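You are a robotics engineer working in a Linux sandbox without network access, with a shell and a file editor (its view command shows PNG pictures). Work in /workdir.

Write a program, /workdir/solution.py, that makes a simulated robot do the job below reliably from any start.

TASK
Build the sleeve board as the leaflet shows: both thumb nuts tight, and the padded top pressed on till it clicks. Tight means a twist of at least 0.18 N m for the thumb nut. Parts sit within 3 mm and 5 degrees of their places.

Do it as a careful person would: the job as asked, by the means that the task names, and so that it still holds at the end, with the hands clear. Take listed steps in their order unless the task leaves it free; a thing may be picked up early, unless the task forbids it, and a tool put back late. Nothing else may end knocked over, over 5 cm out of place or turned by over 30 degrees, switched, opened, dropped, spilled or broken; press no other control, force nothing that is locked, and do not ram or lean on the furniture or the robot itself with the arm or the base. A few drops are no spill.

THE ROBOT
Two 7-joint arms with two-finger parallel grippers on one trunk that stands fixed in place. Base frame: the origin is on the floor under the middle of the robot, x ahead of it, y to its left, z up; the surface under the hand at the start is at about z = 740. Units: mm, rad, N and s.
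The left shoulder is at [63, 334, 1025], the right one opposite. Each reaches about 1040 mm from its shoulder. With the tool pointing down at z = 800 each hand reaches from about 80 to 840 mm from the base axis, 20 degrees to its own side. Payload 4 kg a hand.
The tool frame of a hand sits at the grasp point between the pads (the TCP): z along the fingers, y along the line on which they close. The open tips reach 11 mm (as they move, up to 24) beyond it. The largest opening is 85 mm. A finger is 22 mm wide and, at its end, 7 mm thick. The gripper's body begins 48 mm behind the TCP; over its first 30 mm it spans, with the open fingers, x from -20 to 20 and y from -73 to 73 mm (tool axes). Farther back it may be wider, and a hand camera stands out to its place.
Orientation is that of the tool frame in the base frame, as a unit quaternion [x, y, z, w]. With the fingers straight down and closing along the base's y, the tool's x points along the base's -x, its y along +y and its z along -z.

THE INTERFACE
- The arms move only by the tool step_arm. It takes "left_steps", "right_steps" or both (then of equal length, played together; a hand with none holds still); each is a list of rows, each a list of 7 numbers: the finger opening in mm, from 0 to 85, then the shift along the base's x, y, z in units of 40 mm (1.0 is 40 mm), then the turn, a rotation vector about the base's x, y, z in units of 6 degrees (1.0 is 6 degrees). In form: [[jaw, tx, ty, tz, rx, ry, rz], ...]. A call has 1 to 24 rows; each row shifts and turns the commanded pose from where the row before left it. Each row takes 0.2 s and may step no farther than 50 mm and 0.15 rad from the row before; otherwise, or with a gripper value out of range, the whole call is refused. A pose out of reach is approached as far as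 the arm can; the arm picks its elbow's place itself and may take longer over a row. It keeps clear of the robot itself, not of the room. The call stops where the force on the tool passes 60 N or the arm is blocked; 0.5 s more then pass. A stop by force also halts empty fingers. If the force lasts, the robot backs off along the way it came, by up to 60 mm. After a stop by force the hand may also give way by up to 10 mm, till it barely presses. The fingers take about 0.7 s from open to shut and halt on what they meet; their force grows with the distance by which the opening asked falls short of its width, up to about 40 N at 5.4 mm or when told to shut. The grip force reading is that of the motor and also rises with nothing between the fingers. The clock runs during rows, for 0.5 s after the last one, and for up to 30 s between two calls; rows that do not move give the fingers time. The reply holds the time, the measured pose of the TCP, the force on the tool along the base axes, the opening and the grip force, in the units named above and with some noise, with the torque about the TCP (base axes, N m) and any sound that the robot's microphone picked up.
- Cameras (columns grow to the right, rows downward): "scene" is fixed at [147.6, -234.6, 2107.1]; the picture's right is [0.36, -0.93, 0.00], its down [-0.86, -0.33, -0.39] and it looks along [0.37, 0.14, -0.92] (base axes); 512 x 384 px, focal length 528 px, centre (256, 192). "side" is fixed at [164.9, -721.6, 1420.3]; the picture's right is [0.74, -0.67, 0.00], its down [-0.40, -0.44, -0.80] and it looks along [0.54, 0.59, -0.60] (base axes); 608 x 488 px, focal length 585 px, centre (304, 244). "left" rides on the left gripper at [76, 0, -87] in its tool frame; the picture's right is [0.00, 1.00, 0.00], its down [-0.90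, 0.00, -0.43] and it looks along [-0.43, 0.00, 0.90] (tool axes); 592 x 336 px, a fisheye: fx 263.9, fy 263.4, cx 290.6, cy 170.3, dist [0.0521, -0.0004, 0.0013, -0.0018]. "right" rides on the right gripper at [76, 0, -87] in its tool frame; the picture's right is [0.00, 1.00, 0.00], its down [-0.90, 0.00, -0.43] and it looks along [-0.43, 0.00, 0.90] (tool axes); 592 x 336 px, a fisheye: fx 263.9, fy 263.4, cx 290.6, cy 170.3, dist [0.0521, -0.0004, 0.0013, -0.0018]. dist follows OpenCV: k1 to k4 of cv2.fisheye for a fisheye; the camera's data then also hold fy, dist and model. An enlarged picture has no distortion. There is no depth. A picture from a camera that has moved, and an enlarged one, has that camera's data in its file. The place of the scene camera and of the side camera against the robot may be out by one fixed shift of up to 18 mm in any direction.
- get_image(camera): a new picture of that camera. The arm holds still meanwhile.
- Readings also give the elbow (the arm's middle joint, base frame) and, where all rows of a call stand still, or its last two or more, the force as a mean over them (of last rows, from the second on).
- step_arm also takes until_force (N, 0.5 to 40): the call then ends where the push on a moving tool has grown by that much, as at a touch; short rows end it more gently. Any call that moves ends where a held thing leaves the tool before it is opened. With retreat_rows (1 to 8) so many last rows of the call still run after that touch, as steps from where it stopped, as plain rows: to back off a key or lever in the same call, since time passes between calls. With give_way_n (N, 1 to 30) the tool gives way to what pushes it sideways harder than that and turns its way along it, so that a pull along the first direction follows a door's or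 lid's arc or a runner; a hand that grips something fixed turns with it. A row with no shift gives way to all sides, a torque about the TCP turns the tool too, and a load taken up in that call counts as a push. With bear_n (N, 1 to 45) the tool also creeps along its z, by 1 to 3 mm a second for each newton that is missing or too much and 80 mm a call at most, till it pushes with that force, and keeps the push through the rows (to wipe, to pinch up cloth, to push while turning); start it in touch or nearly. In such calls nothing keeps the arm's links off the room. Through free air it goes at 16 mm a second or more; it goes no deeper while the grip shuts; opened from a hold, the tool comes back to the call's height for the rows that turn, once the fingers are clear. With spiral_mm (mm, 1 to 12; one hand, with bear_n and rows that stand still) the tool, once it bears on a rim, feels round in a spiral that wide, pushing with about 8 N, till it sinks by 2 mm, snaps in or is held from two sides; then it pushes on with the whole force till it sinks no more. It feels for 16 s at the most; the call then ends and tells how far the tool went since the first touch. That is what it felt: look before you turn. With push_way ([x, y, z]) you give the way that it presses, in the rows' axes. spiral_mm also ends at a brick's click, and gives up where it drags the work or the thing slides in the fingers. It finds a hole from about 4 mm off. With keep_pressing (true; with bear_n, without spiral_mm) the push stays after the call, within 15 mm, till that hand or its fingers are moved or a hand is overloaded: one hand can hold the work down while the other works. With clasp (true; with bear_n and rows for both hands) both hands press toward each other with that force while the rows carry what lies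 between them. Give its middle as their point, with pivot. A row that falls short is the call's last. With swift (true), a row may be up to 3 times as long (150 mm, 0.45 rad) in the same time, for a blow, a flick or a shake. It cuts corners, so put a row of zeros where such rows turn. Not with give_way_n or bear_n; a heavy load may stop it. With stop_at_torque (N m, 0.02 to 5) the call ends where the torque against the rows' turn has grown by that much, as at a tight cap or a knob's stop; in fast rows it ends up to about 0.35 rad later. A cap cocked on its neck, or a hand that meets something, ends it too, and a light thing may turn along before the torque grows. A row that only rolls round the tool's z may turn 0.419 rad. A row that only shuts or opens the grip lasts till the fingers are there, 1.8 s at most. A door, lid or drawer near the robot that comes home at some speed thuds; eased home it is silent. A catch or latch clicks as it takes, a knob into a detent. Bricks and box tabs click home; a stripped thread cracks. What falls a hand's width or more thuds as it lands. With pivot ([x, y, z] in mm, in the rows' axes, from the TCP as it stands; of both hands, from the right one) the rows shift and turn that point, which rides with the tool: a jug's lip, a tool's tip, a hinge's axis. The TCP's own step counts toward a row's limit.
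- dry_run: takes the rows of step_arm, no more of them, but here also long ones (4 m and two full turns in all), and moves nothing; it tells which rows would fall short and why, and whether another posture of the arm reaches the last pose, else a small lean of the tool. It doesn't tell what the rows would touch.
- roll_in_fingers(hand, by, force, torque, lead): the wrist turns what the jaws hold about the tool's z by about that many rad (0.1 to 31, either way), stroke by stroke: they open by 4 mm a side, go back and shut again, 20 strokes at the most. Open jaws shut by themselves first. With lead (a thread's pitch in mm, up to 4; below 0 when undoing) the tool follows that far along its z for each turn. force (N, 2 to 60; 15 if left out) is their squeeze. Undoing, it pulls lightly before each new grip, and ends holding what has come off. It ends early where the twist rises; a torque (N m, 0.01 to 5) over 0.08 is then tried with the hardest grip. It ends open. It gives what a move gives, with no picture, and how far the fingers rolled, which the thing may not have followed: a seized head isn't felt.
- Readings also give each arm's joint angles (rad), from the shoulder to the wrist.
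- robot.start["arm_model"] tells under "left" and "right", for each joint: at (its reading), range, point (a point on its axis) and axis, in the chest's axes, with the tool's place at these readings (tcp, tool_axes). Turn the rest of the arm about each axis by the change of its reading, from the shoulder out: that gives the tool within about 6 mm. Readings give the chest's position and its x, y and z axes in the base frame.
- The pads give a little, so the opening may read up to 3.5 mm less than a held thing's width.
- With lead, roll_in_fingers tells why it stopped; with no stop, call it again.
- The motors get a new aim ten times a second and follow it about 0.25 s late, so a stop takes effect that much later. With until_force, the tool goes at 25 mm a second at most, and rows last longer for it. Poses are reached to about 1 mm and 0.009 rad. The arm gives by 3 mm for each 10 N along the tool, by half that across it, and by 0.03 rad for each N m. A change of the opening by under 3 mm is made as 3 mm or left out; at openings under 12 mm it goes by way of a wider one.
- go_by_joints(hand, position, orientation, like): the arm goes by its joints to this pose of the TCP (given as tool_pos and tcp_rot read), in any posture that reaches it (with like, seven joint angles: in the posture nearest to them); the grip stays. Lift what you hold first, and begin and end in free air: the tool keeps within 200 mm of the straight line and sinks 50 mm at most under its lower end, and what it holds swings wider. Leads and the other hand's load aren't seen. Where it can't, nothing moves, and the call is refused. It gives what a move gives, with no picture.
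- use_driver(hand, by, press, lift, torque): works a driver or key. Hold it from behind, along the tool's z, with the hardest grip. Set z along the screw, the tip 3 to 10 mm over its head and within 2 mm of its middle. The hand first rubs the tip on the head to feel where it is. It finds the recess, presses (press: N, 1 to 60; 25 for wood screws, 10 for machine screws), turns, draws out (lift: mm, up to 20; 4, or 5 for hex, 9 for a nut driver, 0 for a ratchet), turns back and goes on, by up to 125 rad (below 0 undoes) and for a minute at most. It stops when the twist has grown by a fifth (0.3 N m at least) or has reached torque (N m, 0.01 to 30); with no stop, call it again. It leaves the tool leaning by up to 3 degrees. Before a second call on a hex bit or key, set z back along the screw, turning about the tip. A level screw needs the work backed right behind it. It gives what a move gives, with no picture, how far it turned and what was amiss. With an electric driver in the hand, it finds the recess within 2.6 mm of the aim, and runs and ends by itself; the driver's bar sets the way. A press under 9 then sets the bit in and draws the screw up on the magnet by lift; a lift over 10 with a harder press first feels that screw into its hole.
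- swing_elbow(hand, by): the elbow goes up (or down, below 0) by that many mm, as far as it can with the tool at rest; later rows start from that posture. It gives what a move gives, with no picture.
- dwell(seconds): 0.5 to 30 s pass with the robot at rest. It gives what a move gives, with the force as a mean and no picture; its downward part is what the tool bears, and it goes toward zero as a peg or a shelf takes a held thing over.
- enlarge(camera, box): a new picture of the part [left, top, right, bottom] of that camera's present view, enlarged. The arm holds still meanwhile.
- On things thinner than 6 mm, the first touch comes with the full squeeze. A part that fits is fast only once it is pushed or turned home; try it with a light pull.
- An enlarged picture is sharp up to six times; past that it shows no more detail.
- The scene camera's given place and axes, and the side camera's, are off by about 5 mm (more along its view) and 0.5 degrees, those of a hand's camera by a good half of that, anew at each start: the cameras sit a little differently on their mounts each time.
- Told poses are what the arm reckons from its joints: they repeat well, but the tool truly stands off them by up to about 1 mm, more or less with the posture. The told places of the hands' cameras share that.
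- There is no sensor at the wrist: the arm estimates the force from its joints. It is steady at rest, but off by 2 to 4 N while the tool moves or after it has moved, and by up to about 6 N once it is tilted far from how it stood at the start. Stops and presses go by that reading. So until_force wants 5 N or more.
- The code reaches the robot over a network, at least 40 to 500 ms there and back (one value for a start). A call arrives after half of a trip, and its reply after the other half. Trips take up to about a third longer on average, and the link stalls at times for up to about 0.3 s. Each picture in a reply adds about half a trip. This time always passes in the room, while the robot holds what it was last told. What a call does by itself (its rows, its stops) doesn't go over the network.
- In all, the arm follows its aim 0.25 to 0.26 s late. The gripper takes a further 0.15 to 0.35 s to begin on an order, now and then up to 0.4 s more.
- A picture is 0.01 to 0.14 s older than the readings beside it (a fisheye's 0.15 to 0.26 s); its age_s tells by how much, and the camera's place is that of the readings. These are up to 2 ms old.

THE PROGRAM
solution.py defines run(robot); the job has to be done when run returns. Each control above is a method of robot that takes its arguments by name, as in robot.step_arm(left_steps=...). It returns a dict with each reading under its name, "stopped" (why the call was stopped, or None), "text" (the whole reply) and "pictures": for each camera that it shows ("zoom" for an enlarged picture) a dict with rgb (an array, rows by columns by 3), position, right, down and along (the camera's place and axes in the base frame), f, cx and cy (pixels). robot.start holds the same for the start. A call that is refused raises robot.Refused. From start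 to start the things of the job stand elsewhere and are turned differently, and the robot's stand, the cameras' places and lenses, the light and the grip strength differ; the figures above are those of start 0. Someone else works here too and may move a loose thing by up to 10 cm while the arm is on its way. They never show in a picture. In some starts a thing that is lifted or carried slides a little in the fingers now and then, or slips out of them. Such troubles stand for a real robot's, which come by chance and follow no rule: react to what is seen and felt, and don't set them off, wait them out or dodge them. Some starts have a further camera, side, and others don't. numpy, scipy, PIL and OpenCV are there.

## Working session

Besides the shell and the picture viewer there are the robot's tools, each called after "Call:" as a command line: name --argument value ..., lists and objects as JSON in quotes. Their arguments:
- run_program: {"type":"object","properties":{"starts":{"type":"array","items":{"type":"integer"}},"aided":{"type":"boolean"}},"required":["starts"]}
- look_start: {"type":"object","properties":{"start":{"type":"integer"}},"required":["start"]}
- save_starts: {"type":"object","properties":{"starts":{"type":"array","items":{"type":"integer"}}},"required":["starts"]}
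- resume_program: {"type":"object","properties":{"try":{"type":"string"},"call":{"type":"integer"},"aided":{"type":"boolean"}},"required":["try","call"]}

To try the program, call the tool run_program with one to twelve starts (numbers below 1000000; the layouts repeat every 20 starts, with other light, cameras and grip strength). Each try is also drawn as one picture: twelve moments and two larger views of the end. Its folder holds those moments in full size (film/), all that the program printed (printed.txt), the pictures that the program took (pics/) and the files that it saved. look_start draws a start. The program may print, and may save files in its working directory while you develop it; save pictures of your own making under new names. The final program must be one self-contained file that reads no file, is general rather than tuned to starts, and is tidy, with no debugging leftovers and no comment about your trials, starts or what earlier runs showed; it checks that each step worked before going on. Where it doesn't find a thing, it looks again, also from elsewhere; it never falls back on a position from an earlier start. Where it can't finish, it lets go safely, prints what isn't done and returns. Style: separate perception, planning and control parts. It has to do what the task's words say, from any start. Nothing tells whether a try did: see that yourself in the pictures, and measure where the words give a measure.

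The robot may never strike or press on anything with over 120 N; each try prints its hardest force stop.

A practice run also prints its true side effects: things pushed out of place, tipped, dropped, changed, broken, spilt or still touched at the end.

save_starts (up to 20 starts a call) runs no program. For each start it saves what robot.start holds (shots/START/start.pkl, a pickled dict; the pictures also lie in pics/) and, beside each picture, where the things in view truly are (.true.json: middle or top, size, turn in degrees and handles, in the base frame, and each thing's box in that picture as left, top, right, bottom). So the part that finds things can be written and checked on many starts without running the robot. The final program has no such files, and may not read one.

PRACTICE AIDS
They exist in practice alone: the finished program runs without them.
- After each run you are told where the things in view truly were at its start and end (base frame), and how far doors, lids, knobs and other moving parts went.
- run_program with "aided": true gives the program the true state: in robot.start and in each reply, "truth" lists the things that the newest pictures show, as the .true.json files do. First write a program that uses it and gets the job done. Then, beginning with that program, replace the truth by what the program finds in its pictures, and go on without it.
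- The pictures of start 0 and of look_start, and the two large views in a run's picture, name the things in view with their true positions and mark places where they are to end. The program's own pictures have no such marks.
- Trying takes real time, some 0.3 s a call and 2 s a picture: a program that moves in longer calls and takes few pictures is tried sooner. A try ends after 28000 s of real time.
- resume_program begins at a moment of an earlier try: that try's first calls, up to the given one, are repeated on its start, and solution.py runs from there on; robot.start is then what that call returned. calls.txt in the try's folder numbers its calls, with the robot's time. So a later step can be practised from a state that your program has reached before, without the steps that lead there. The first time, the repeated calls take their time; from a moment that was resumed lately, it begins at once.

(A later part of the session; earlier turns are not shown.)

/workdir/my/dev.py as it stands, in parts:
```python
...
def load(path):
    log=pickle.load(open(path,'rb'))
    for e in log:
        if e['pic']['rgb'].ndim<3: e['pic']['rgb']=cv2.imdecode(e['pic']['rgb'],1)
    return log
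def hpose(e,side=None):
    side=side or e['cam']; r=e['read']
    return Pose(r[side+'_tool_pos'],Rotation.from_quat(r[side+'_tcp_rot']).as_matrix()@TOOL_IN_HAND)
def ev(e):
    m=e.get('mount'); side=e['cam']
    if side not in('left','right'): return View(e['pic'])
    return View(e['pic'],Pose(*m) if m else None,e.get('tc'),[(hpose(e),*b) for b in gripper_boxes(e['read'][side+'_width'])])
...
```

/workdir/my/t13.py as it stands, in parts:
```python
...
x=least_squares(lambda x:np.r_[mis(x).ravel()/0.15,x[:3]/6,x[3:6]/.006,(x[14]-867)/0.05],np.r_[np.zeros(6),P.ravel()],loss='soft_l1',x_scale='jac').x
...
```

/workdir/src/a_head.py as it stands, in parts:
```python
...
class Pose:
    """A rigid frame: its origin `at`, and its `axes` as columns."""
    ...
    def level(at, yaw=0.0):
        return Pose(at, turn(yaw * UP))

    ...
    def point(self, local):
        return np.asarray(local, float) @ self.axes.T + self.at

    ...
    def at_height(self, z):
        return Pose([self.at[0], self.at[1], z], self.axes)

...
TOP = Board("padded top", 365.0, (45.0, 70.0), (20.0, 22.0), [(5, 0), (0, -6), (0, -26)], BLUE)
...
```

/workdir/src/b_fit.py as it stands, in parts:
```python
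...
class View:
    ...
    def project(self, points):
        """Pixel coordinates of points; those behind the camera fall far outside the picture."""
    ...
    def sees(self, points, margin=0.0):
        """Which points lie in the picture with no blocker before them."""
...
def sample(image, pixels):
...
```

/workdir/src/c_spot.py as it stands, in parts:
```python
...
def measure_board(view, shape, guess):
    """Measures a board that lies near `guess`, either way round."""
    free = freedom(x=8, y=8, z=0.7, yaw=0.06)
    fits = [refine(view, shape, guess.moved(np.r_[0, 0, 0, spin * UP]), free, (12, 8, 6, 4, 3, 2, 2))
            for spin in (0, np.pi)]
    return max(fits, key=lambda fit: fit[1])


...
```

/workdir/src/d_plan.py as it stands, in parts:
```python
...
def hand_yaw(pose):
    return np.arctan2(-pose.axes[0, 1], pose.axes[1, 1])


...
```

View /workdir/start0/pics/000_side.png

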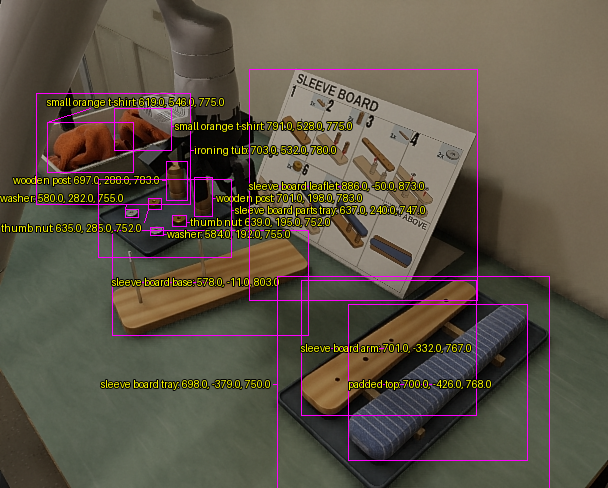

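```bash
cd /workdir && tail -n +330 runs/009_start51/trace.txt | cut -c1-200; cat my/show2.py; python3 my/show2.py 640 3 009_start51:247,249,254,258,260,262 009_start54:225,229 009_start47:226
```

```text
  #220 804.4 (1s)  step l  [549.2, -141.5, 910.9] F[0.5, -0.3, -0.1] Tz0.14 w42.5 j-0.01  
  #221 pic left (1s) 
     = measure_upright ['thumb nut'] ([ 549.05 -141.28  863.19] r[0. 0. 0.] 0.82)
  #222 805.7 (1s)  step l  [548.4, -140.9, 910.8] F[-1.1, -1.5, 1.3] Tz0.25 w42.5 j-0.02  
  #223 808.0 (1s)  step l until=7.0 [548.5, -140.7, 875.8] F[-0.4, -0.4, 2.7] Tz0.14 w42.5 j-0.02  
  #224 809.8 (3s)  step l  [548.4, -141.0, 875.9] F[0.3, -0.4, 2.4] Tz0.26 w25.6 j-0.02  
  #225 811.0 (3s)  step l  [548.4, -141.0, 875.9] F[-0.4, -0.4, 3.0] Tz0.3 w25.6 j-0.02  
  #226 pic left (1s) 
  #227 812.6 (3s)  step l  [548.4, -141.0, 875.9] F[-0.6, -0.1, 2.6] Tz0.34 w25.6 j-0.02  
     yaw 0.0065 [0.02, 0.03, 0.34]
  #228 813.8 (3s)  step l  [548.4, -141.0, 875.9] F[0.2, 0.1, 2.4] Tz0.5 w25.6 j-0.02  
     yaw 0.0039 [0.05, 0.07, 0.5]
  #229 815.1 (3s)  step l  [548.4, -141.0, 875.9] F[-1.0, -0.7, 2.2] Tz0.38 w25.6 j-0.01  
     yaw -0.0069 [0.06, 0.0, 0.38]
  #230 816.4 (3s)  step l  [548.4, -141.0, 875.8] F[-0.7, -1.1, 1.9] Tz0.34 w25.6 j-0.00  
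     yaw -0.0114 [0.31, -0.21, 0.34]
  #231 817.7 (3s)  step l  [548.3, -141.0, 875.8] F[-1.6, -0.8, 2.2] Tz0.33 w25.6 j0.00  
     yaw -0.0151 [0.15, -0.15, 0.33]
  #232 819.0 (3s)  step l  [548.4, -141.0, 875.8] F[-1.7, -0.3, 1.3] Tz0.53 w25.6 j0.01  
     yaw -0.0284 [0.03, -0.18, 0.53]
  #233 820.4 (3s)  step l  [548.3, -141.0, 875.8] F[-1.5, -0.3, 1.1] Tz0.47 w25.6 j0.01  
     yaw -0.0303 [0.02, -0.16, 0.47]
  #234 821.6 (3s)  step l  [548.3, -141.0, 875.8] F[-2.0, -0.8, 1.0] Tz0.42 w25.6 j0.02  
     yaw -0.0329 [0.14, -0.41, 0.42]
  #235 822.9 (3s)  step l  [548.4, -141.0, 875.8] F[-0.5, -1.6, 1.0] Tz0.46 w25.9 j0.03  
     yaw -0.05 [0.25, -0.17, 0.46]
  #236 824.2 (3s)  step l  [548.4, -141.0, 875.8] F[-0.1, -0.6, 2.3] Tz0.36 w25.9 j0.04  
     yaw -0.0634 [-0.02, -0.14, 0.36]
  #237 825.5 (3s)  step l  [548.4, -141.0, 875.7] F[-0.5, -0.9, 1.3] Tz0.46 w25.9 j0.06  
     yaw -0.0786 [0.03, -0.04, 0.46]
  #238 826.7 (3s)  step l  [548.4, -141.0, 875.7] F[1.4, -0.8, 2.0] Tz0.46 w25.9 j0.08  
     yaw -0.0983 [0.22, 0.17, 0.46]
  #239 pic left (1s) 
  #240 828.2 (2s)  step l  [548.4, -141.0, 875.7] F[1.5, -1.0, 1.9] Tz0.22 w41.9 j0.08  
  #241 829.5 (1s)  step l  [548.4, -140.9, 875.7] F[1.4, -1.0, 1.9] Tz0.22 w41.9 j0.08  
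  #242 830.6 (1s) use<fit_board step l  [548.7, -141.3, 910.3] F[-0.5, -2.2, 0.8] Tz0.23 w41.9 j0.08  
  #243 835.3 (3s) use<fit_board step l  [350.7, 560.8, 1000.3] F[-0.4, -1.1, 0.2] Tz0.22 w41.9 j0.14  
  #244 pic scene (0s) scene<find_board
     = spot_board ['padded top'] ([ 732. -396.  786.] r[  -0.   -0. -177.] 0.93)
  #245 839.6 (2s) find_board<fetch_board step r  [699.4, -431.1, 1050.8] F[0.5, 0.4, 1.8] Tz0.23 w85.1 j-1.46  
  #246 pic right (1s) find_board<fetch_board
     = spot_board ['padded top'] ([ 728. -404.  786.] r[  -0.   -0. -177.] 0.87)
  #247 pic right (1s) find_board<fetch_board
     = measure_board ['padded top'] ([ 734.18 -401.9   785.44] r[  -0.     -0.   -177.11] 0.65)
  #248 844.8 (2s) fetch_board<fit_board step r  [722.8, -403.1, 911.3] F[0.1, -1.1, 0.5] Tz0.37 w76.0 j0.17  
  #249 pic right (1s) fetch_board<fit_board
     = refine ['padded top'] ([ 734.2  -402.27  785.64] r[  -0.     -0.   -177.15] 0.64)
  #250 845.9 (1s) fetch_board<fit_board step r  [721.1, -402.3, 911.7] F[0.2, -0.5, 1.7] Tz0.26 w76.0 j0.17  
  #251 851.4 (3s) fetch_board<fit_board step r until=7.0 [721.0, -402.2, 793.4] F[1.8, -0.5, 1.4] Tz0.16 w76.0 j0.16  
  #252 852.6 (1s) fetch_board<fit_board step r until=7.0 [721.6, -402.4, 780.9] F[2.2, -1.0, 1.7] Tz0.22 w76.0 j0.16  
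  #253 854.6 (2s) fetch_board<fit_board step r  [721.0, -401.7, 781.4] F[1.9, -1.5, 6.0] Tz0.19 w59.6 j0.16  
  #254 pic right (1s) measure_held_board<fetch_board
     = refine ['padded top'] ([ 734.11 -400.59  785.43] r[   0.     -0.   -177.17] 0.38)
  #255 857.0 (2s) fetch_board<fit_board step r  [720.9, -402.8, 917.9] F[1.4, -1.5, -2.2] Tz0.07 w59.6 j0.16  
  #256 858.8 (2s) fetch_board<fit_board step r  [589.5, -408.9, 918.1] F[1.1, -0.4, -2.2] Tz-0.15 w59.6 j0.20  
  #257 862.3 (3s) sight_seat<fit_board step r  [486.8, -108.7, 933.1] F[0.9, -0.6, -1.2] Tz-0.05 w59.6 j0.79  
  #258 pic right (1s) sight_seat<fit_board
     = measure_upright ['peg hole'] ([556.6  -83.33 848.51] r[0. 0. 0.] 0.59)
  #259 865.1 (2s) sight_seat<fit_board step r  [506.8, 81.8, 933.4] F[1.1, -0.2, -1.7] Tz0.06 w59.6 j0.56  
  #260 pic right (1s) sight_seat<fit_board
     = measure_upright ['peg hole'] ([578.24 107.4  848.51] r[0. 0. 0.] 0.62)
  #261 867.7 (2s) fit_board step r  [562.3, -21.8, 892.2] F[1.0, -0.2, -0.4] Tz0.16 w59.6 j0.72  
  #262 pic right (1s) measure_held_board<fit_board
     = refine ['padded top'] ([563.87  -8.71 896.13] r[ -0.31  -0.44 -96.66] 0.70)
  #263 869.2 (1s) lower<fit_board step r  [562.7, -21.8, 889.7] F[0.6, -0.3, -0.7] Tz0.31 w59.6 j0.73  
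  #264 870.5 (1s) lower<fit_board step r  [563.5, -22.6, 885.9] F[-0.1, -1.5, -0.8] Tz0.28 w59.6 j0.73  
  #265 871.8 (1s) lower<fit_board step r  [563.3, -22.3, 883.1] F[1.0, -2.0, -0.6] Tz0.27 w59.6 j0.73  
  #266 873.4 (3s) lower<fit_board step r until=7.0 [562.9, -23.0, 878.5] F[0.0, -1.8, -0.5] Tz0.21 w59.6 j0.73  stopped in row 5 (right hand): TOUCH
  #267 876.5 (7s) fit_board step r until=30.0 [563.7, -22.5, 879.1] F[-2.0, -3.4, 0.5] Tz0.2 w59.6 j0.73  stopped in row 12 (right hand): TOUCH
  #268 877.7 (2s) fit_board step r  [563.7, -22.3, 878.1] F[0.2, -1.5, -0.2] Tz0.22 w74.9 j0.72  
  #269 878.8 (1s) fit_board step r  [563.7, -22.1, 910.0] F[0.3, -0.8, 0.7] Tz-0.09 w74.9 j0.74  
  #270 883.7 (3s) fit_board step r  [587.1, -42.6, 1079.3] F[0.5, -0.2, -0.7] Tz0.0 w74.9 j-1.46  
  #271 pic right (1s) fit_board
     = measure_board ['padded top'] ([563.95 -10.2  875.38] r[ -0.    -0.   -96.09] 0.98)
  #272 887.5 (2s) press_top step r  [556.4, -82.9, 911.6] F[1.7, -0.1, -0.1] Tz0.23 w0.0 j-0.08  
  #273 890.1 (3s) press_top step r until=7.0 [556.6, -82.9, 900.8] F[0.0, 0.0, 2.3] Tz0.18 w0.0 j-0.08  stopped in row 9 (right hand): TOUCH
  #274 893.5 (9s) press_top step r until=40.0 [557.0, -82.7, 899.7] F[-8.1, -4.5, 36.3] Tz0.21 w0.0 j-0.08 {'heard': 'snap'} 
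  #275 894.4 (2s) press_top step r  [557.0, -82.7, 899.7] F[-3.8, -2.2, 20.9] Tz0.22 w0.0 j-0.08  
pressing the padded top home: the right hand fell short
  #276 895.3 (2s) press_top step r  [557.0, -82.7, 899.8] F[0.8, 0.7, 4.1] Tz0.19 w0.0 j-0.08  
pressing the padded top home: the right hand fell short
  #277 896.1 (2s) press_top step r  [555.9, -83.2, 908.6] F[0.5, 0.6, 0.9] Tz-0.1 w0.0 j-0.08  
  #278 897.4 (1s) press_top step r  [554.8, -83.7, 910.9] F[1.0, -0.2, 0.9] Tz-0.01 w0.0 j-0.08  
  #279 900.1 (3s) press_top step r until=7.0 [554.7, -83.8, 899.6] F[0.5, -0.5, 2.1] Tz0.34 w0.0 j-0.08  stopped in row 10 (right hand): TOUCH
  #280 903.9 (10s) press_top step r until=40.0 [555.4, -83.3, 899.7] F[0.8, -1.1, 3.5] Tz0.2 w0.0 j-0.08  stopped in row 14 (right hand): TOUCH
  #281 904.7 (2s) press_top step r  [553.8, -84.1, 910.0] F[-0.3, -0.8, -0.7] Tz-0.01 w0.0 j-0.08  
  #282 907.6 (2s) press_top step r  [576.0, 107.4, 912.4] F[0.2, -1.5, -0.3] Tz0.13 w0.0 j-0.04  
  #283 910.3 (4s) press_top step r until=7.0 [575.5, 107.0, 899.6] F[0.1, -0.6, 1.3] Tz0.24 w0.0 j-0.05  stopped in row 10 (right hand): TOUCH
  #284 913.8 (9s) press_top step r until=40.0 [575.7, 107.1, 899.4] F[-7.8, -7.7, 32.4] Tz0.23 w0.0 j-0.05  
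  #285 914.7 (2s) press_top step r  [575.7, 107.2, 899.4] F[-4.3, -4.5, 18.7] Tz0.21 w0.0 j-0.05  
pressing the padded top home: the right hand fell short
  #286 915.5 (2s) press_top step r  [575.8, 107.2, 899.5] F[-0.5, -1.0, 3.9] Tz0.22 w0.0 j-0.05  
pressing the padded top home: the right hand fell short
  #287 916.4 (2s) press_top step r  [575.6, 107.3, 908.1] F[0.7, -0.2, 0.5] Tz0.14 w0.0 j-0.05  
  #288 918.9 (2s) press_top step r  [555.4, -83.1, 910.9] F[1.1, -0.2, 0.2] Tz0.0 w0.0 j-0.07  
  #289 921.5 (3s) press_top step r until=7.0 [554.6, -83.6, 899.8] F[1.4, -0.8, 0.7] Tz0.29 w0.0 j-0.07  stopped in row 10 (right hand): TOUCH
  #290 925.2 (9s) press_top step r until=40.0 [555.0, -83.1, 899.7] F[0.7, -1.4, 3.3] Tz0.23 w0.0 j-0.07  stopped in row 14 (right hand): TOUCH
  #291 926.1 (2s) press_top step r  [554.6, -83.3, 909.6] F[0.5, -1.4, -0.2] Tz-0.01 w0.0 j-0.07  
  #292 928.6 (2s) press_top step r  [575.8, 106.7, 911.7] F[0.5, 0.2, -0.5] Tz0.14 w0.0 j-0.04  
  #293 931.3 (3s) press_top step r until=7.0 [576.2, 106.9, 899.8] F[0.5, -0.7, 2.0] Tz0.19 w0.0 j-0.05  stopped in row 10 (right hand): TOUCH
  #294 934.8 (8s) press_top step r until=40.0 [576.3, 107.0, 899.6] F[-7.2, -7.5, 32.7] Tz0.18 w0.0 j-0.05  
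  #295 935.6 (2s) press_top step r  [576.3, 107.1, 899.6] F[-3.6, -4.3, 19.2] Tz0.17 w0.0 j-0.05  
pressing the padded top home: the right hand fell short
  #296 936.5 (2s) press_top step r  [576.3, 107.1, 899.7] F[-0.3, -1.1, 5.6] Tz0.19 w0.0 j-0.05  
pressing the padded top home: the right hand fell short
  #297 937.4 (2s) leave step r  [576.5, 107.3, 908.1] F[1.1, -1.5, -0.3] Tz0.01 w0.0 j-0.04  
  #298 942.6 (4s) leave step r  [349.9, -560.0, 998.2] F[2.1, 1.0, 0.5] Tz0.11 w0.0 j0.10  
Not done: pressing the padded top home.
real 1135 {'step_arm': 469, 'get_image': 10, 'enlarge': 39, 'roll_in_fingers': 603}
exec(open('my/dev.py').read())
# usage: show2.py size cols run:call,call ...
size=int(sys.argv[1]); cols=int(sys.argv[2]); T=[]
for a in sys.argv[3:]:
    r,c=a.split(':'); log={e['n']:e for e in pickle.load(open(glob.glob(f'runs/{r}*/log.pkl')[0],'rb'))}
    for n in c.split(','):
        e=log[int(n)]; im=cv2.imdecode(e['pic']['rgb'],1)[...,::-1].copy(); s=size/max(im.shape[:2]); im=cv2.resize(im,None,fx=s,fy=s,interpolation=cv2.INTER_AREA)
        cv2.putText(im,f"{r} #{e['n']} {e['tag']}",(3,14),0,0.45,(0,255,255),1); T.append(im)
montage(T,cols,'my/a.png')
```

View /workdir/my/a.png

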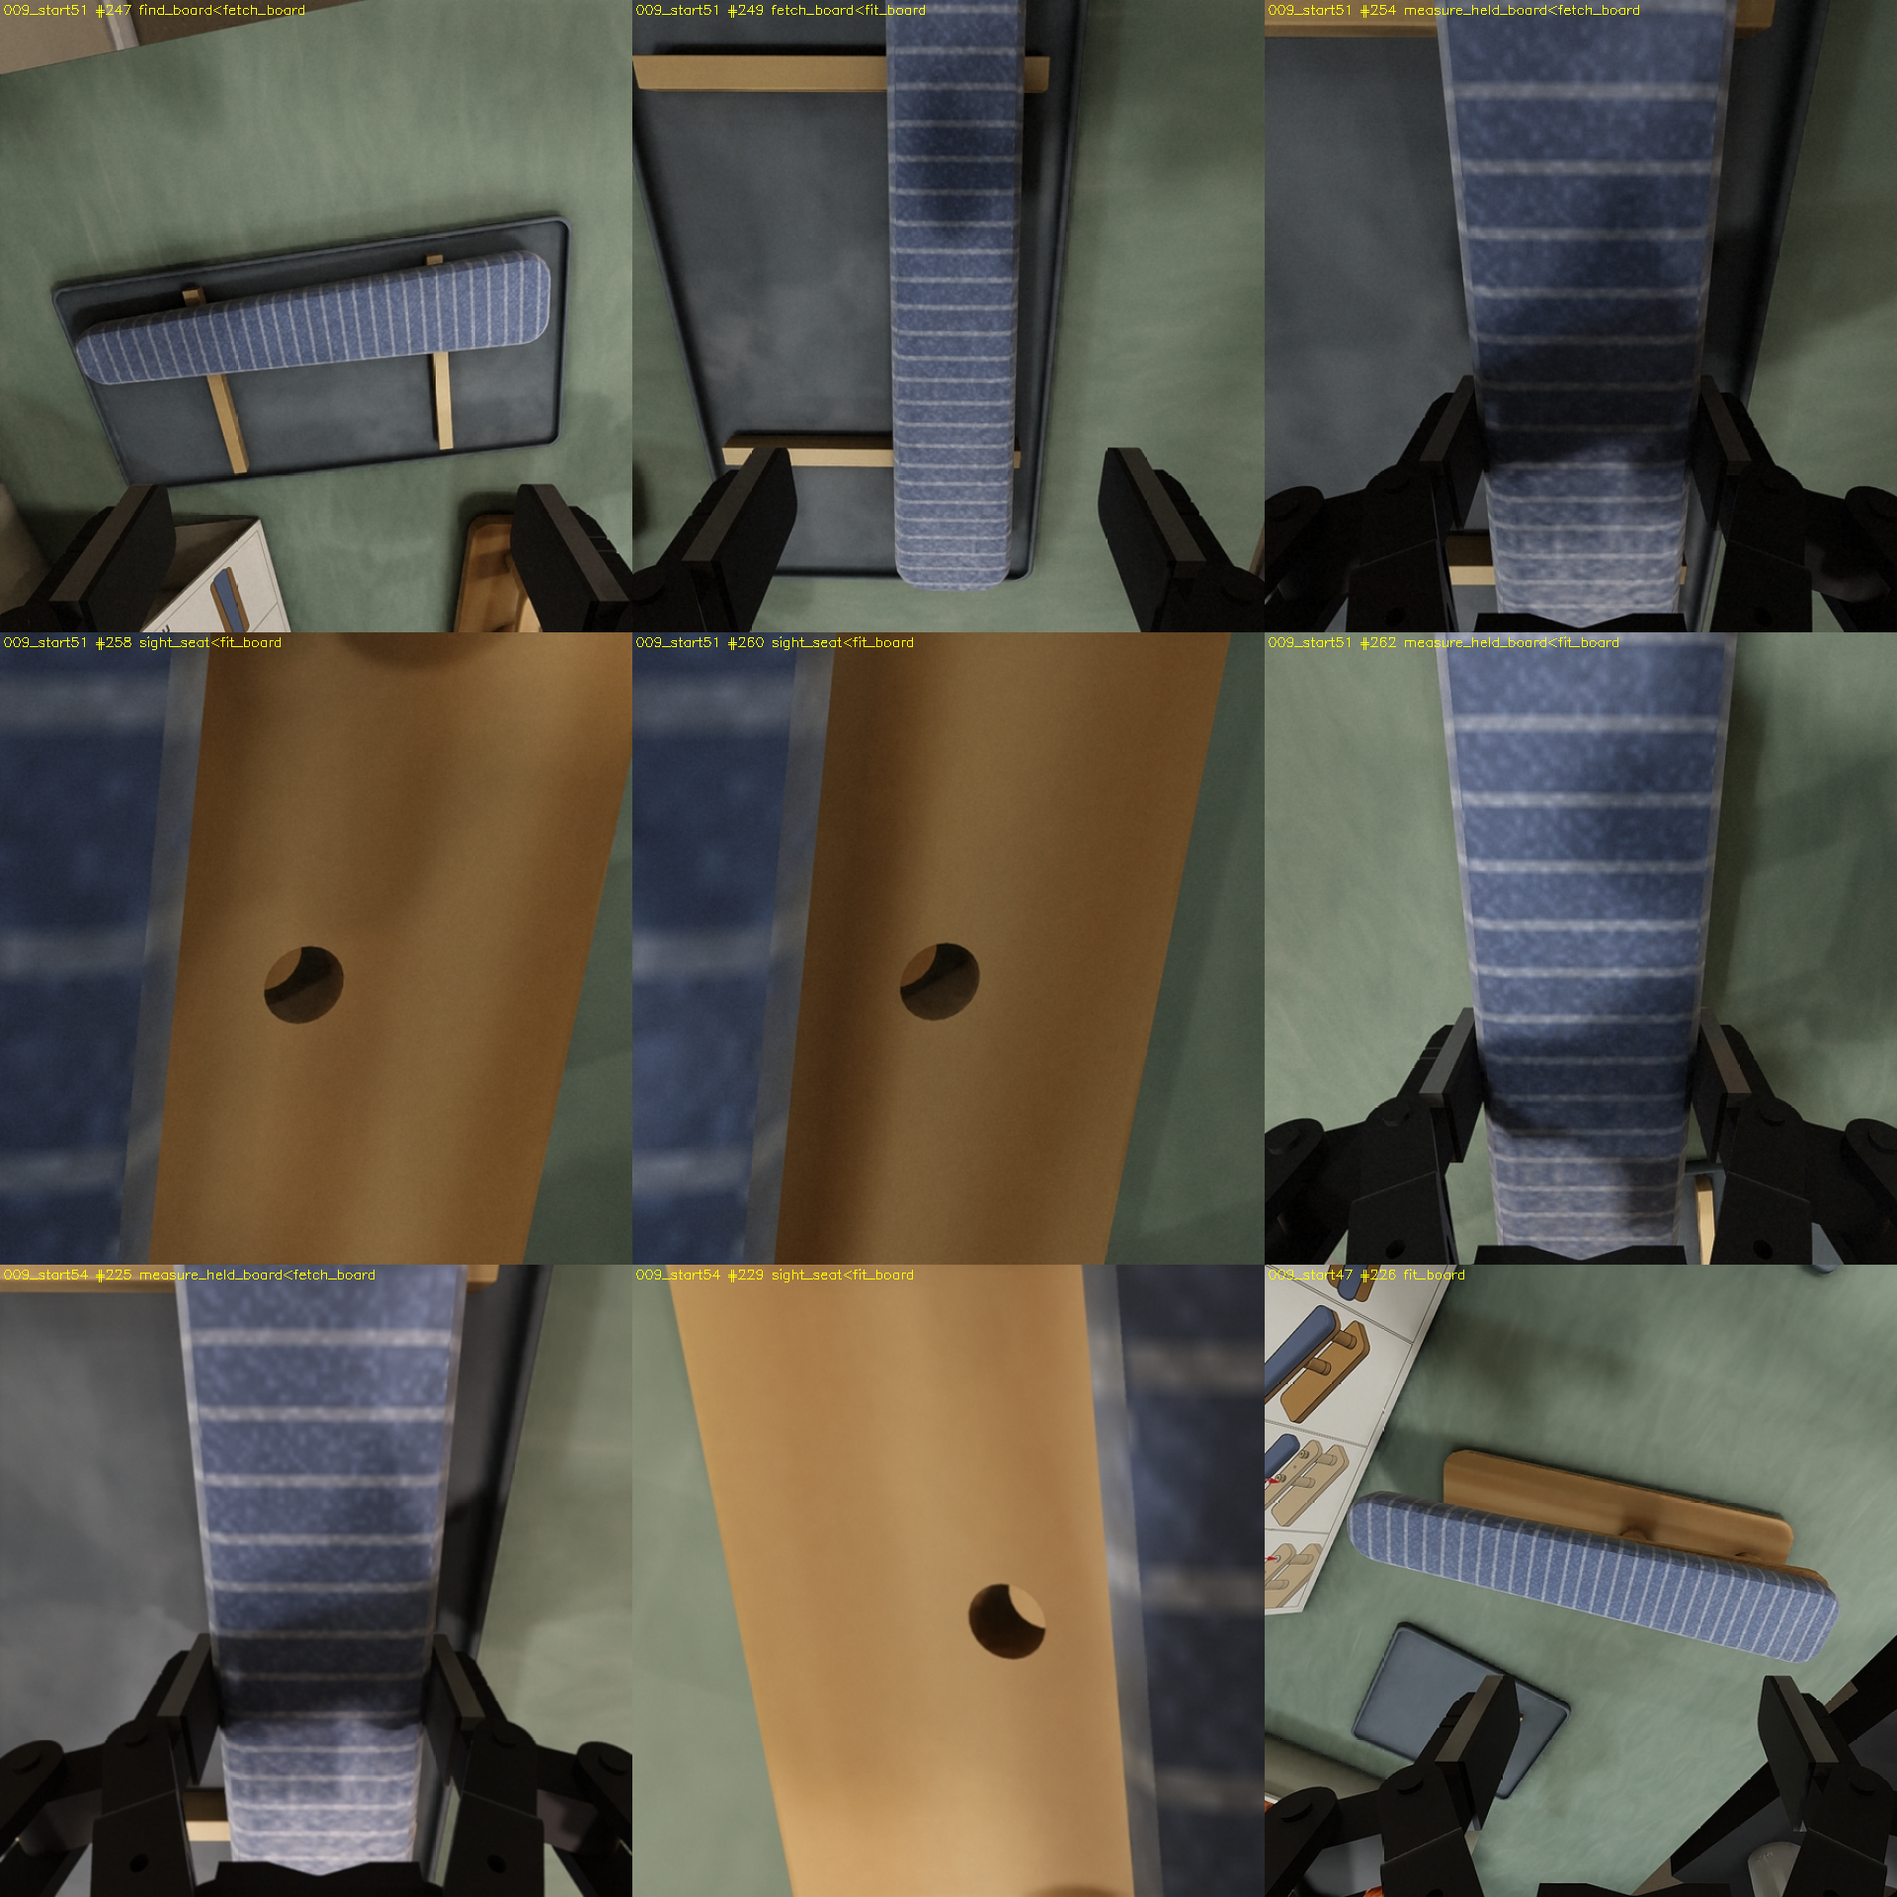

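```bash
cd /workdir && cat my/t14.py; cat my/t13.py | head -40; cat > /tmp/q.py <<'E'
exec(open('my/dev.py').read())
log={e['n']:e for e in load('runs/011_start23/log.pkl')}
for n,e in log.items():
    if n>=52:
        t=[x for x in (e['truth'] or []) if 'top' in x['name']] if isinstance(e['truth'],list) else e['truth']
        print(n,e['cam'],hpose(e).at,round(hand_yaw(hpose(e)),2),e['pic']['rgb'].shape,round(e['pic']['f']),str(t)[:300])
E
python3 /tmp/q.py
```

```text
exec(open('my/dev.py').read())
L={e['n']:e for e in load('runs/011_start23/log.pkl')}; m=pickle.load(open('my/m23.pkl','rb'))
for e in L.values(): e['mount']=m[:2]
top,q=measure_board(ev(L[54]),TOP,Pose.level([743,-392,786],np.radians(176))); print(top.at,np.degrees(top.yaw),q); top=top.at_height(786)
V=[(ev(L[n]),top,xr) for n,xr in((55,(-60,60)),(59,(-140,-70)),(65,(115,155)),(63,(-155,-120)),(69,(120,155)))]
for run,n in(('009_start51',262),('009_start47',215)):
    e=[e for e in load(f'runs/{run}/log.pkl') if e['n']==n][0]; v=ev(e); p=hpose(e)@Pose(*e['held'])
    p,q=refine(v,TOP,p,freedom(y=1,yaw=0.01,axes=p.axes)); V.append((v,p,(-75,-10)))
rows=[]
for v,p,xr in V:
    x=np.arange(*xr,0.5); o=np.arange(-10,5,0.025); eye=p.local(v.camera.at); pair=[]
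    for sg in(1,-1):
        P=np.stack([x[:,None]+0*o,sg*(TOP.width_at(x)[:,None]/2+o),0*x[:,None]+0*o],-1)
        im=sample(v.rgb,v.project(p.point(P))).mean(0)
        sl=(TOP.width_at(x.mean())/2-sg*eye[1])/eye[2]
        g=np.linalg.norm(np.gradient(cv2.GaussianBlur(np.log(im+15)[None],(0,0),3)[0],axis=0),axis=1)
        pk=[(round(o[i],2),round(g[i]*40,2)) for i in range(1,len(g)-1) if g[i]>g[i-1] and g[i]>=g[i+1] and g[i]*40>0.1]
        print('slope %.2f'%sl,' '.join('%.2f(%.1f)'%a for a in pk))
        t=np.clip(np.tile(im[None],(70,1,1))*1.7,0,255).astype(np.uint8)[...,::-1].copy()
        t[:8,::40]=(0,0,255); t[:20,400]=(0,255,255); cv2.putText(t,'%.2f'%sl,(3,40),0,0.6,(0,255,255),1); pair.append(t)
    rows.append(np.hstack(pair))
cv2.imwrite('my/a.png',np.vstack(rows))
exec(open('my/dev.py').read())
log=[e for e in load('runs/011_start23/log.pkl') if e['cam']=='right' and e['pic'].get('model')!='fisheye']
arm=Pose.level([578.5,-80,ARM_Z],np.radians(-169.3))
TIP=Round('tip',3,1,rings=[(2,0)])
marks=[(NUT,arm.along(17.5,NUT_Z)),(TIP,arm.along(17.5,BOLT_Z)),(TIP,arm.along(132.5,BOLT_Z)),(BOLT,arm.along(132.5,BOLT_Z)),(WASHER,arm.along(132.5,WASHER_Z)),(PEG_HOLE,arm.along(74.5,ARM_Z)),(PEG_HOLE,arm.along(-117.5,ARM_Z))]
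m0=[e['mount'] for e in load('runs/009_start23/log.pkl') if e['cam']=='right' and e['mount']][0]
mount=Pose(*m0); print('old',mount.at,Rotation.from_matrix(mount.axes).as_rotvec()*1e3)
S=[];tags=[]
for e in log:
    e['mount']=(mount.at,mount.axes); v=ev(e)
    for k,(sh,p) in enumerate(marks):
        if not v.sees(p[None],30)[0] or v.scale(p)<2.2: continue
        f,q=measure_upright(v,sh,p,2.0 if sh is TIP else 4.0,0.3)
        if q>0.45: S.append((v.told,k,v.camera.local(f.at))); tags.append((e['n'],k,round(q,2),f.at[:2]))
rays=np.array([s/np.linalg.norm(s) for _,_,s in S]); P=np.array([p for _,p in marks])
def mis(x):
    m=Pose(x[:3],turn(x[3:6])); M=x[6:].reshape(-1,3)
    return np.cross(np.array([(t@m).local(M[k]) for t,k,_ in S]),rays)
x=least_squares(lambda x:np.r_[mis(x).ravel()/0.15,x[:3]/6,x[3:6]/.006,(x[14]-867)/0.05],np.r_[np.zeros(6),P.ravel()],loss='soft_l1',x_scale='jac').x
print(x[:3],x[3:6]*1e3); M=x[6:].reshape(-1,3); print(M)
A=pose_through([M[1],M[2]],(17.5,132.5),ARM_Z); print(A.local(M),np.degrees(A.yaw),A.at)
for t,m in sorted(zip(tags,np.linalg.norm(mis(x),axis=1)),key=lambda a:a[0][1]): print(t[:3],t[3]-M[t[1],:2],round(m,2))
pickle.dump((x[:3],turn(x[3:6]),A.at,A.axes),open('my/m23.pkl','wb'))
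52 right [ 404.9 -136.1  958. ] 1.76 (592, 592, 3) 1245 [{'name': 'padded top', 'centre': [743.0, -392.0, 768.0], 'size': [365.0, 69.0, 36.0], 'yaw': 176.0, 'tilt': 0, 'foot_top_z': [750.0, 786.0]}]
54 right [ 700.9 -427.3 1049. ] 1.48 (592, 592, 3) 452 [{'name': 'padded top', 'centre': [743.0, -392.0, 768.0], 'size': [365.0, 69.0, 36.0], 'yaw': 176.0, 'tilt': 0, 'foot_top_z': [750.0, 786.0]}]
55 right [ 700.9 -427.3 1049. ] 1.48 (592, 592, 3) 1047 [{'name': 'padded top', 'centre': [743.0, -392.0, 768.0], 'size': [365.0, 69.0, 36.0], 'yaw': 176.0, 'tilt': 0, 'foot_top_z': [750.0, 786.0]}]
56 right [ 700.9 -427.3 1049. ] 1.48 (592, 592, 3) 1240 [{'name': 'padded top', 'centre': [743.0, -392.0, 768.0], 'size': [365.0, 69.0, 36.0], 'yaw': 176.0, 'tilt': 0, 'foot_top_z': [750.0, 786.0]}]
57 right [ 700.9 -427.3 1049. ] 1.48 (592, 592, 3) 1461 [{'name': 'padded top', 'centre': [743.0, -392.0, 768.0], 'size': [365.0, 69.0, 36.0], 'yaw': 176.0, 'tilt': 0, 'foot_top_z': [750.0, 786.0]}]
59 right [ 759.2 -392.4  910.8] 3.08 (592, 592, 3) 1137 [{'name': 'padded top', 'centre': [743.0, -392.0, 768.0], 'size': [365.0, 69.0, 36.0], 'yaw': 176.0, 'tilt': 0, 'foot_top_z': [750.0, 786.0]}]
61 right [ 759.8 -391.5  911. ] 3.08 (592, 592, 3) 1127 [{'name': 'padded top', 'centre': [743.0, -392.0, 768.0], 'size': [365.0, 69.0, 36.0], 'yaw': 176.0, 'tilt': 0, 'foot_top_z': [750.0, 786.0]}]
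63 right [ 758.5 -408.1  911.3] 1.5 (592, 592, 3) 1145 [{'name': 'padded top', 'centre': [743.0, -392.0, 768.0], 'size': [365.0, 69.0, 36.0], 'yaw': 176.0, 'tilt': 0, 'foot_top_z': [750.0, 786.0]}]
65 right [ 502.9 -377.1  910.8] 3.08 (592, 592, 3) 1081 [{'name': 'padded top', 'centre': [743.0, -392.0, 768.0], 'size': [365.0, 69.0, 36.0], 'yaw': 176.0, 'tilt': 0, 'foot_top_z': [750.0, 786.0]}]
67 right [ 582.8 -383.1  910.5] 3.08 (592, 592, 3) 1280 [{'name': 'padded top', 'centre': [743.0, -392.0, 768.0], 'size': [365.0, 69.0, 36.0], 'yaw': 176.0, 'tilt': 0, 'foot_top_z': [750.0, 786.0]}]
69 right [ 560.2 -398.6  911.9] 1.5 (592, 592, 3) 1326 [{'name': 'padded top', 'centre': [743.0, -392.0, 768.0], 'size': [365.0, 69.0, 36.0], 'yaw': 176.0, 'tilt': 0, 'foot_top_z': [750.0, 786.0]}]Traceback (most recent call last):
  File "/tmp/q.py", line 6, in <module>
    print(n,e['cam'],hpose(e).at,round(hand_yaw(hpose(e)),2),e['pic']['rgb'].shape,round(e['pic']['f']),str(t)[:300])
                     ~~~~~^^^
  File "<string>", line 25, in hpose
KeyError: 'scene_tool_pos'
```

```bash
cd /workdir && cat > my/t15.py <<'E'
exec(open('my/dev.py').read())
from scipy.ndimage import gaussian_filter1d as gf
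L={e['n']:e for e in load('runs/011_start23/log.pkl')}; m=pickle.load(open('my/m23.pkl','rb'))
for e in L.values(): e['mount']=m[:2]
TOP.profile=np.array([(3.8,0),(0.7,-4),(0,-8),(0,-26.)])
top,q=measure_board(ev(L[54]),TOP,Pose.level([743,-392,786],np.radians(176))); print(top.at,np.degrees(top.yaw),q); top=top.at_height(786)
rows=[];R={}
for n in (54,55,56,57,59,63,65,67,69):
    v=ev(L[n]); x=np.arange(-190,190,0.2); y=np.arange(-40,40,0.2)
    P=top.point(np.dstack(np.meshgrid(x,y,[0.])))
    im=sample(v.rgb,v.project(P))*v.sees(P)[...,None]; rows.append(np.clip(im*1.5,0,255).astype(np.uint8)[::2,:,::-1])
    g=sample(v.log,v.project(P))[...,0]; ok=v.sees(P,8)
    out=[]
    for lo,hi in((-17,-6),(-6,6),(6,17)):
        s=(y>lo)&(y<hi); prof=g[s].mean(0); o=ok[s].all(0); r=-gf(prof,6,order=2)*36
        pk=[x[i]+0.2*(r[i-1]-r[i+1])/(2*(r[i-1]+r[i+1]-2*r[i])) for i in range(20,len(x)-20) if r[i]==r[i-20:i+21].max() and r[i]>0.05 and o[i-15:i+15].all() and abs(x[i])<177]
        out.append(np.array(pk))
    R[n]=out
    pk=out[1]; k=np.round((pk-pk[0])/12.1); print(n,len(pk),np.polyfit(k,pk,1))
    for o in out:
        k=np.round((o-R[54][1][0])/12.1); print('   ',int(k[0]),np.round(o-R[54][1][0]-12.1*k,2))
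print(R[54][1][0])
cv2.imwrite('my/a.png',np.vstack(rows))
E
python3 my/t15.py
```

```text
[ 743.984 -391.005  785.387] 176.33980594134027 0.6403940886699507
54 30 [  12.021 -176.618]
    1 [-0.26 -0.15 -1.   -0.89 -0.78 -0.58 -0.46 -1.36 -1.22 -1.03 -0.84 -0.73 -1.71 -1.56 -1.4  -1.29 -1.16 -2.06 -1.86 -1.77 -1.62 -1.44 -2.45 -2.35 -2.29 -2.08 -1.92 -2.92 -2.72]
    0 [ 0.   -0.28 -0.09 -1.07 -0.9  -0.71 -0.54 -0.33 -1.37 -1.12 -1.02 -0.87 -0.68 -1.62 -1.58 -1.29 -1.27 -1.06 -2.04 -1.95 -1.83 -1.58 -1.35 -2.44 -2.32 -2.19 -2.03 -1.99 -2.91 -2.74]
    0 [ 0.83 -0.19 -0.18 -1.09 -0.93 -0.81 -0.52 -0.33 -1.35 -1.19 -0.94 -0.88 -0.71 -1.64 -1.53 -1.35 -1.22 -1.1  -2.01 -1.9  -1.7  -1.55 -1.39 -2.49 -2.3  -2.13 -2.01 -1.87 -2.95 -2.69]
55 16 [ 12.025 -80.434]
    7 [-0.32 -1.24 -1.12 -0.94 -0.79 -0.66 -1.66 -1.51 -1.38 -1.28 -1.14 -2.07 -1.89 -1.8  -1.66 -1.5  -2.5 ]
    8 [-1.25 -1.02 -0.92 -0.78 -0.62 -1.56 -1.53 -1.27 -1.23 -1.06 -2.04 -1.96 -1.85 -1.61 -1.4  -2.49]
    8 [-1.21 -1.08 -0.84 -0.79 -0.63 -1.57 -1.48 -1.32 -1.21 -1.09 -2.02 -1.9  -1.72 -1.58 -1.45]
56 6 [  11.905 -176.154]
    1 [ 0.02  0.12 -0.76 -0.65 -0.53]
    0 [ 0.3  -0.02  0.15 -0.82 -0.66 -0.48]
    0 [ 1.12  0.06  0.08 -0.83 -0.68 -0.55 -0.28]
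57 5 [ 11.911 124.155]
    26 [-2.05 -1.9  -2.89 -2.69]
    25 [-2.17 -2.01 -1.95 -2.87 -2.68]
    25 [-2.11 -1.97 -1.83 -2.9  -2.64]
59 6 [  12.112 -140.391]
    3 [-0.44 -0.33 -0.22 -0.    0.13 -0.84 -0.69]
    3 [-0.54 -0.34 -0.17  0.01  0.22 -0.82]
    3 [-0.51 -0.37 -0.21  0.05  0.22 -0.77 -0.63]
63 6 [  11.906 -176.561]
    1 [-0.44 -0.35 -1.16 -1.03 -0.89]
    0 [-0.   -0.51 -0.32 -1.23 -1.06 -0.85]
    0 [ 0.03 -0.43 -0.39 -1.27 -1.08 -0.93]
65 4 [ 11.806 136.337]
    26 [-2.02 -1.87 -2.86 -2.64]
    26 [-1.96 -1.88 -2.81 -2.63]
    26 [-1.94 -1.76 -2.86 -2.56]
67 5 [ 11.911 124.077]
    25 [-2.35 -2.14 -2.   -2.99 -2.79]
    25 [-2.26 -2.09 -2.   -2.96 -2.77]
    25 [-2.2  -2.06 -1.89 -2.99 -2.71]
69 5 [ 11.912 123.695]
    25 [-2.7  -2.51 -2.37 -3.35 -3.15]
    25 [-2.64 -2.46 -2.39 -3.33 -3.15]
    25 [-2.57 -2.44 -2.29 -3.37 -3.11]
-176.38507058713662
```

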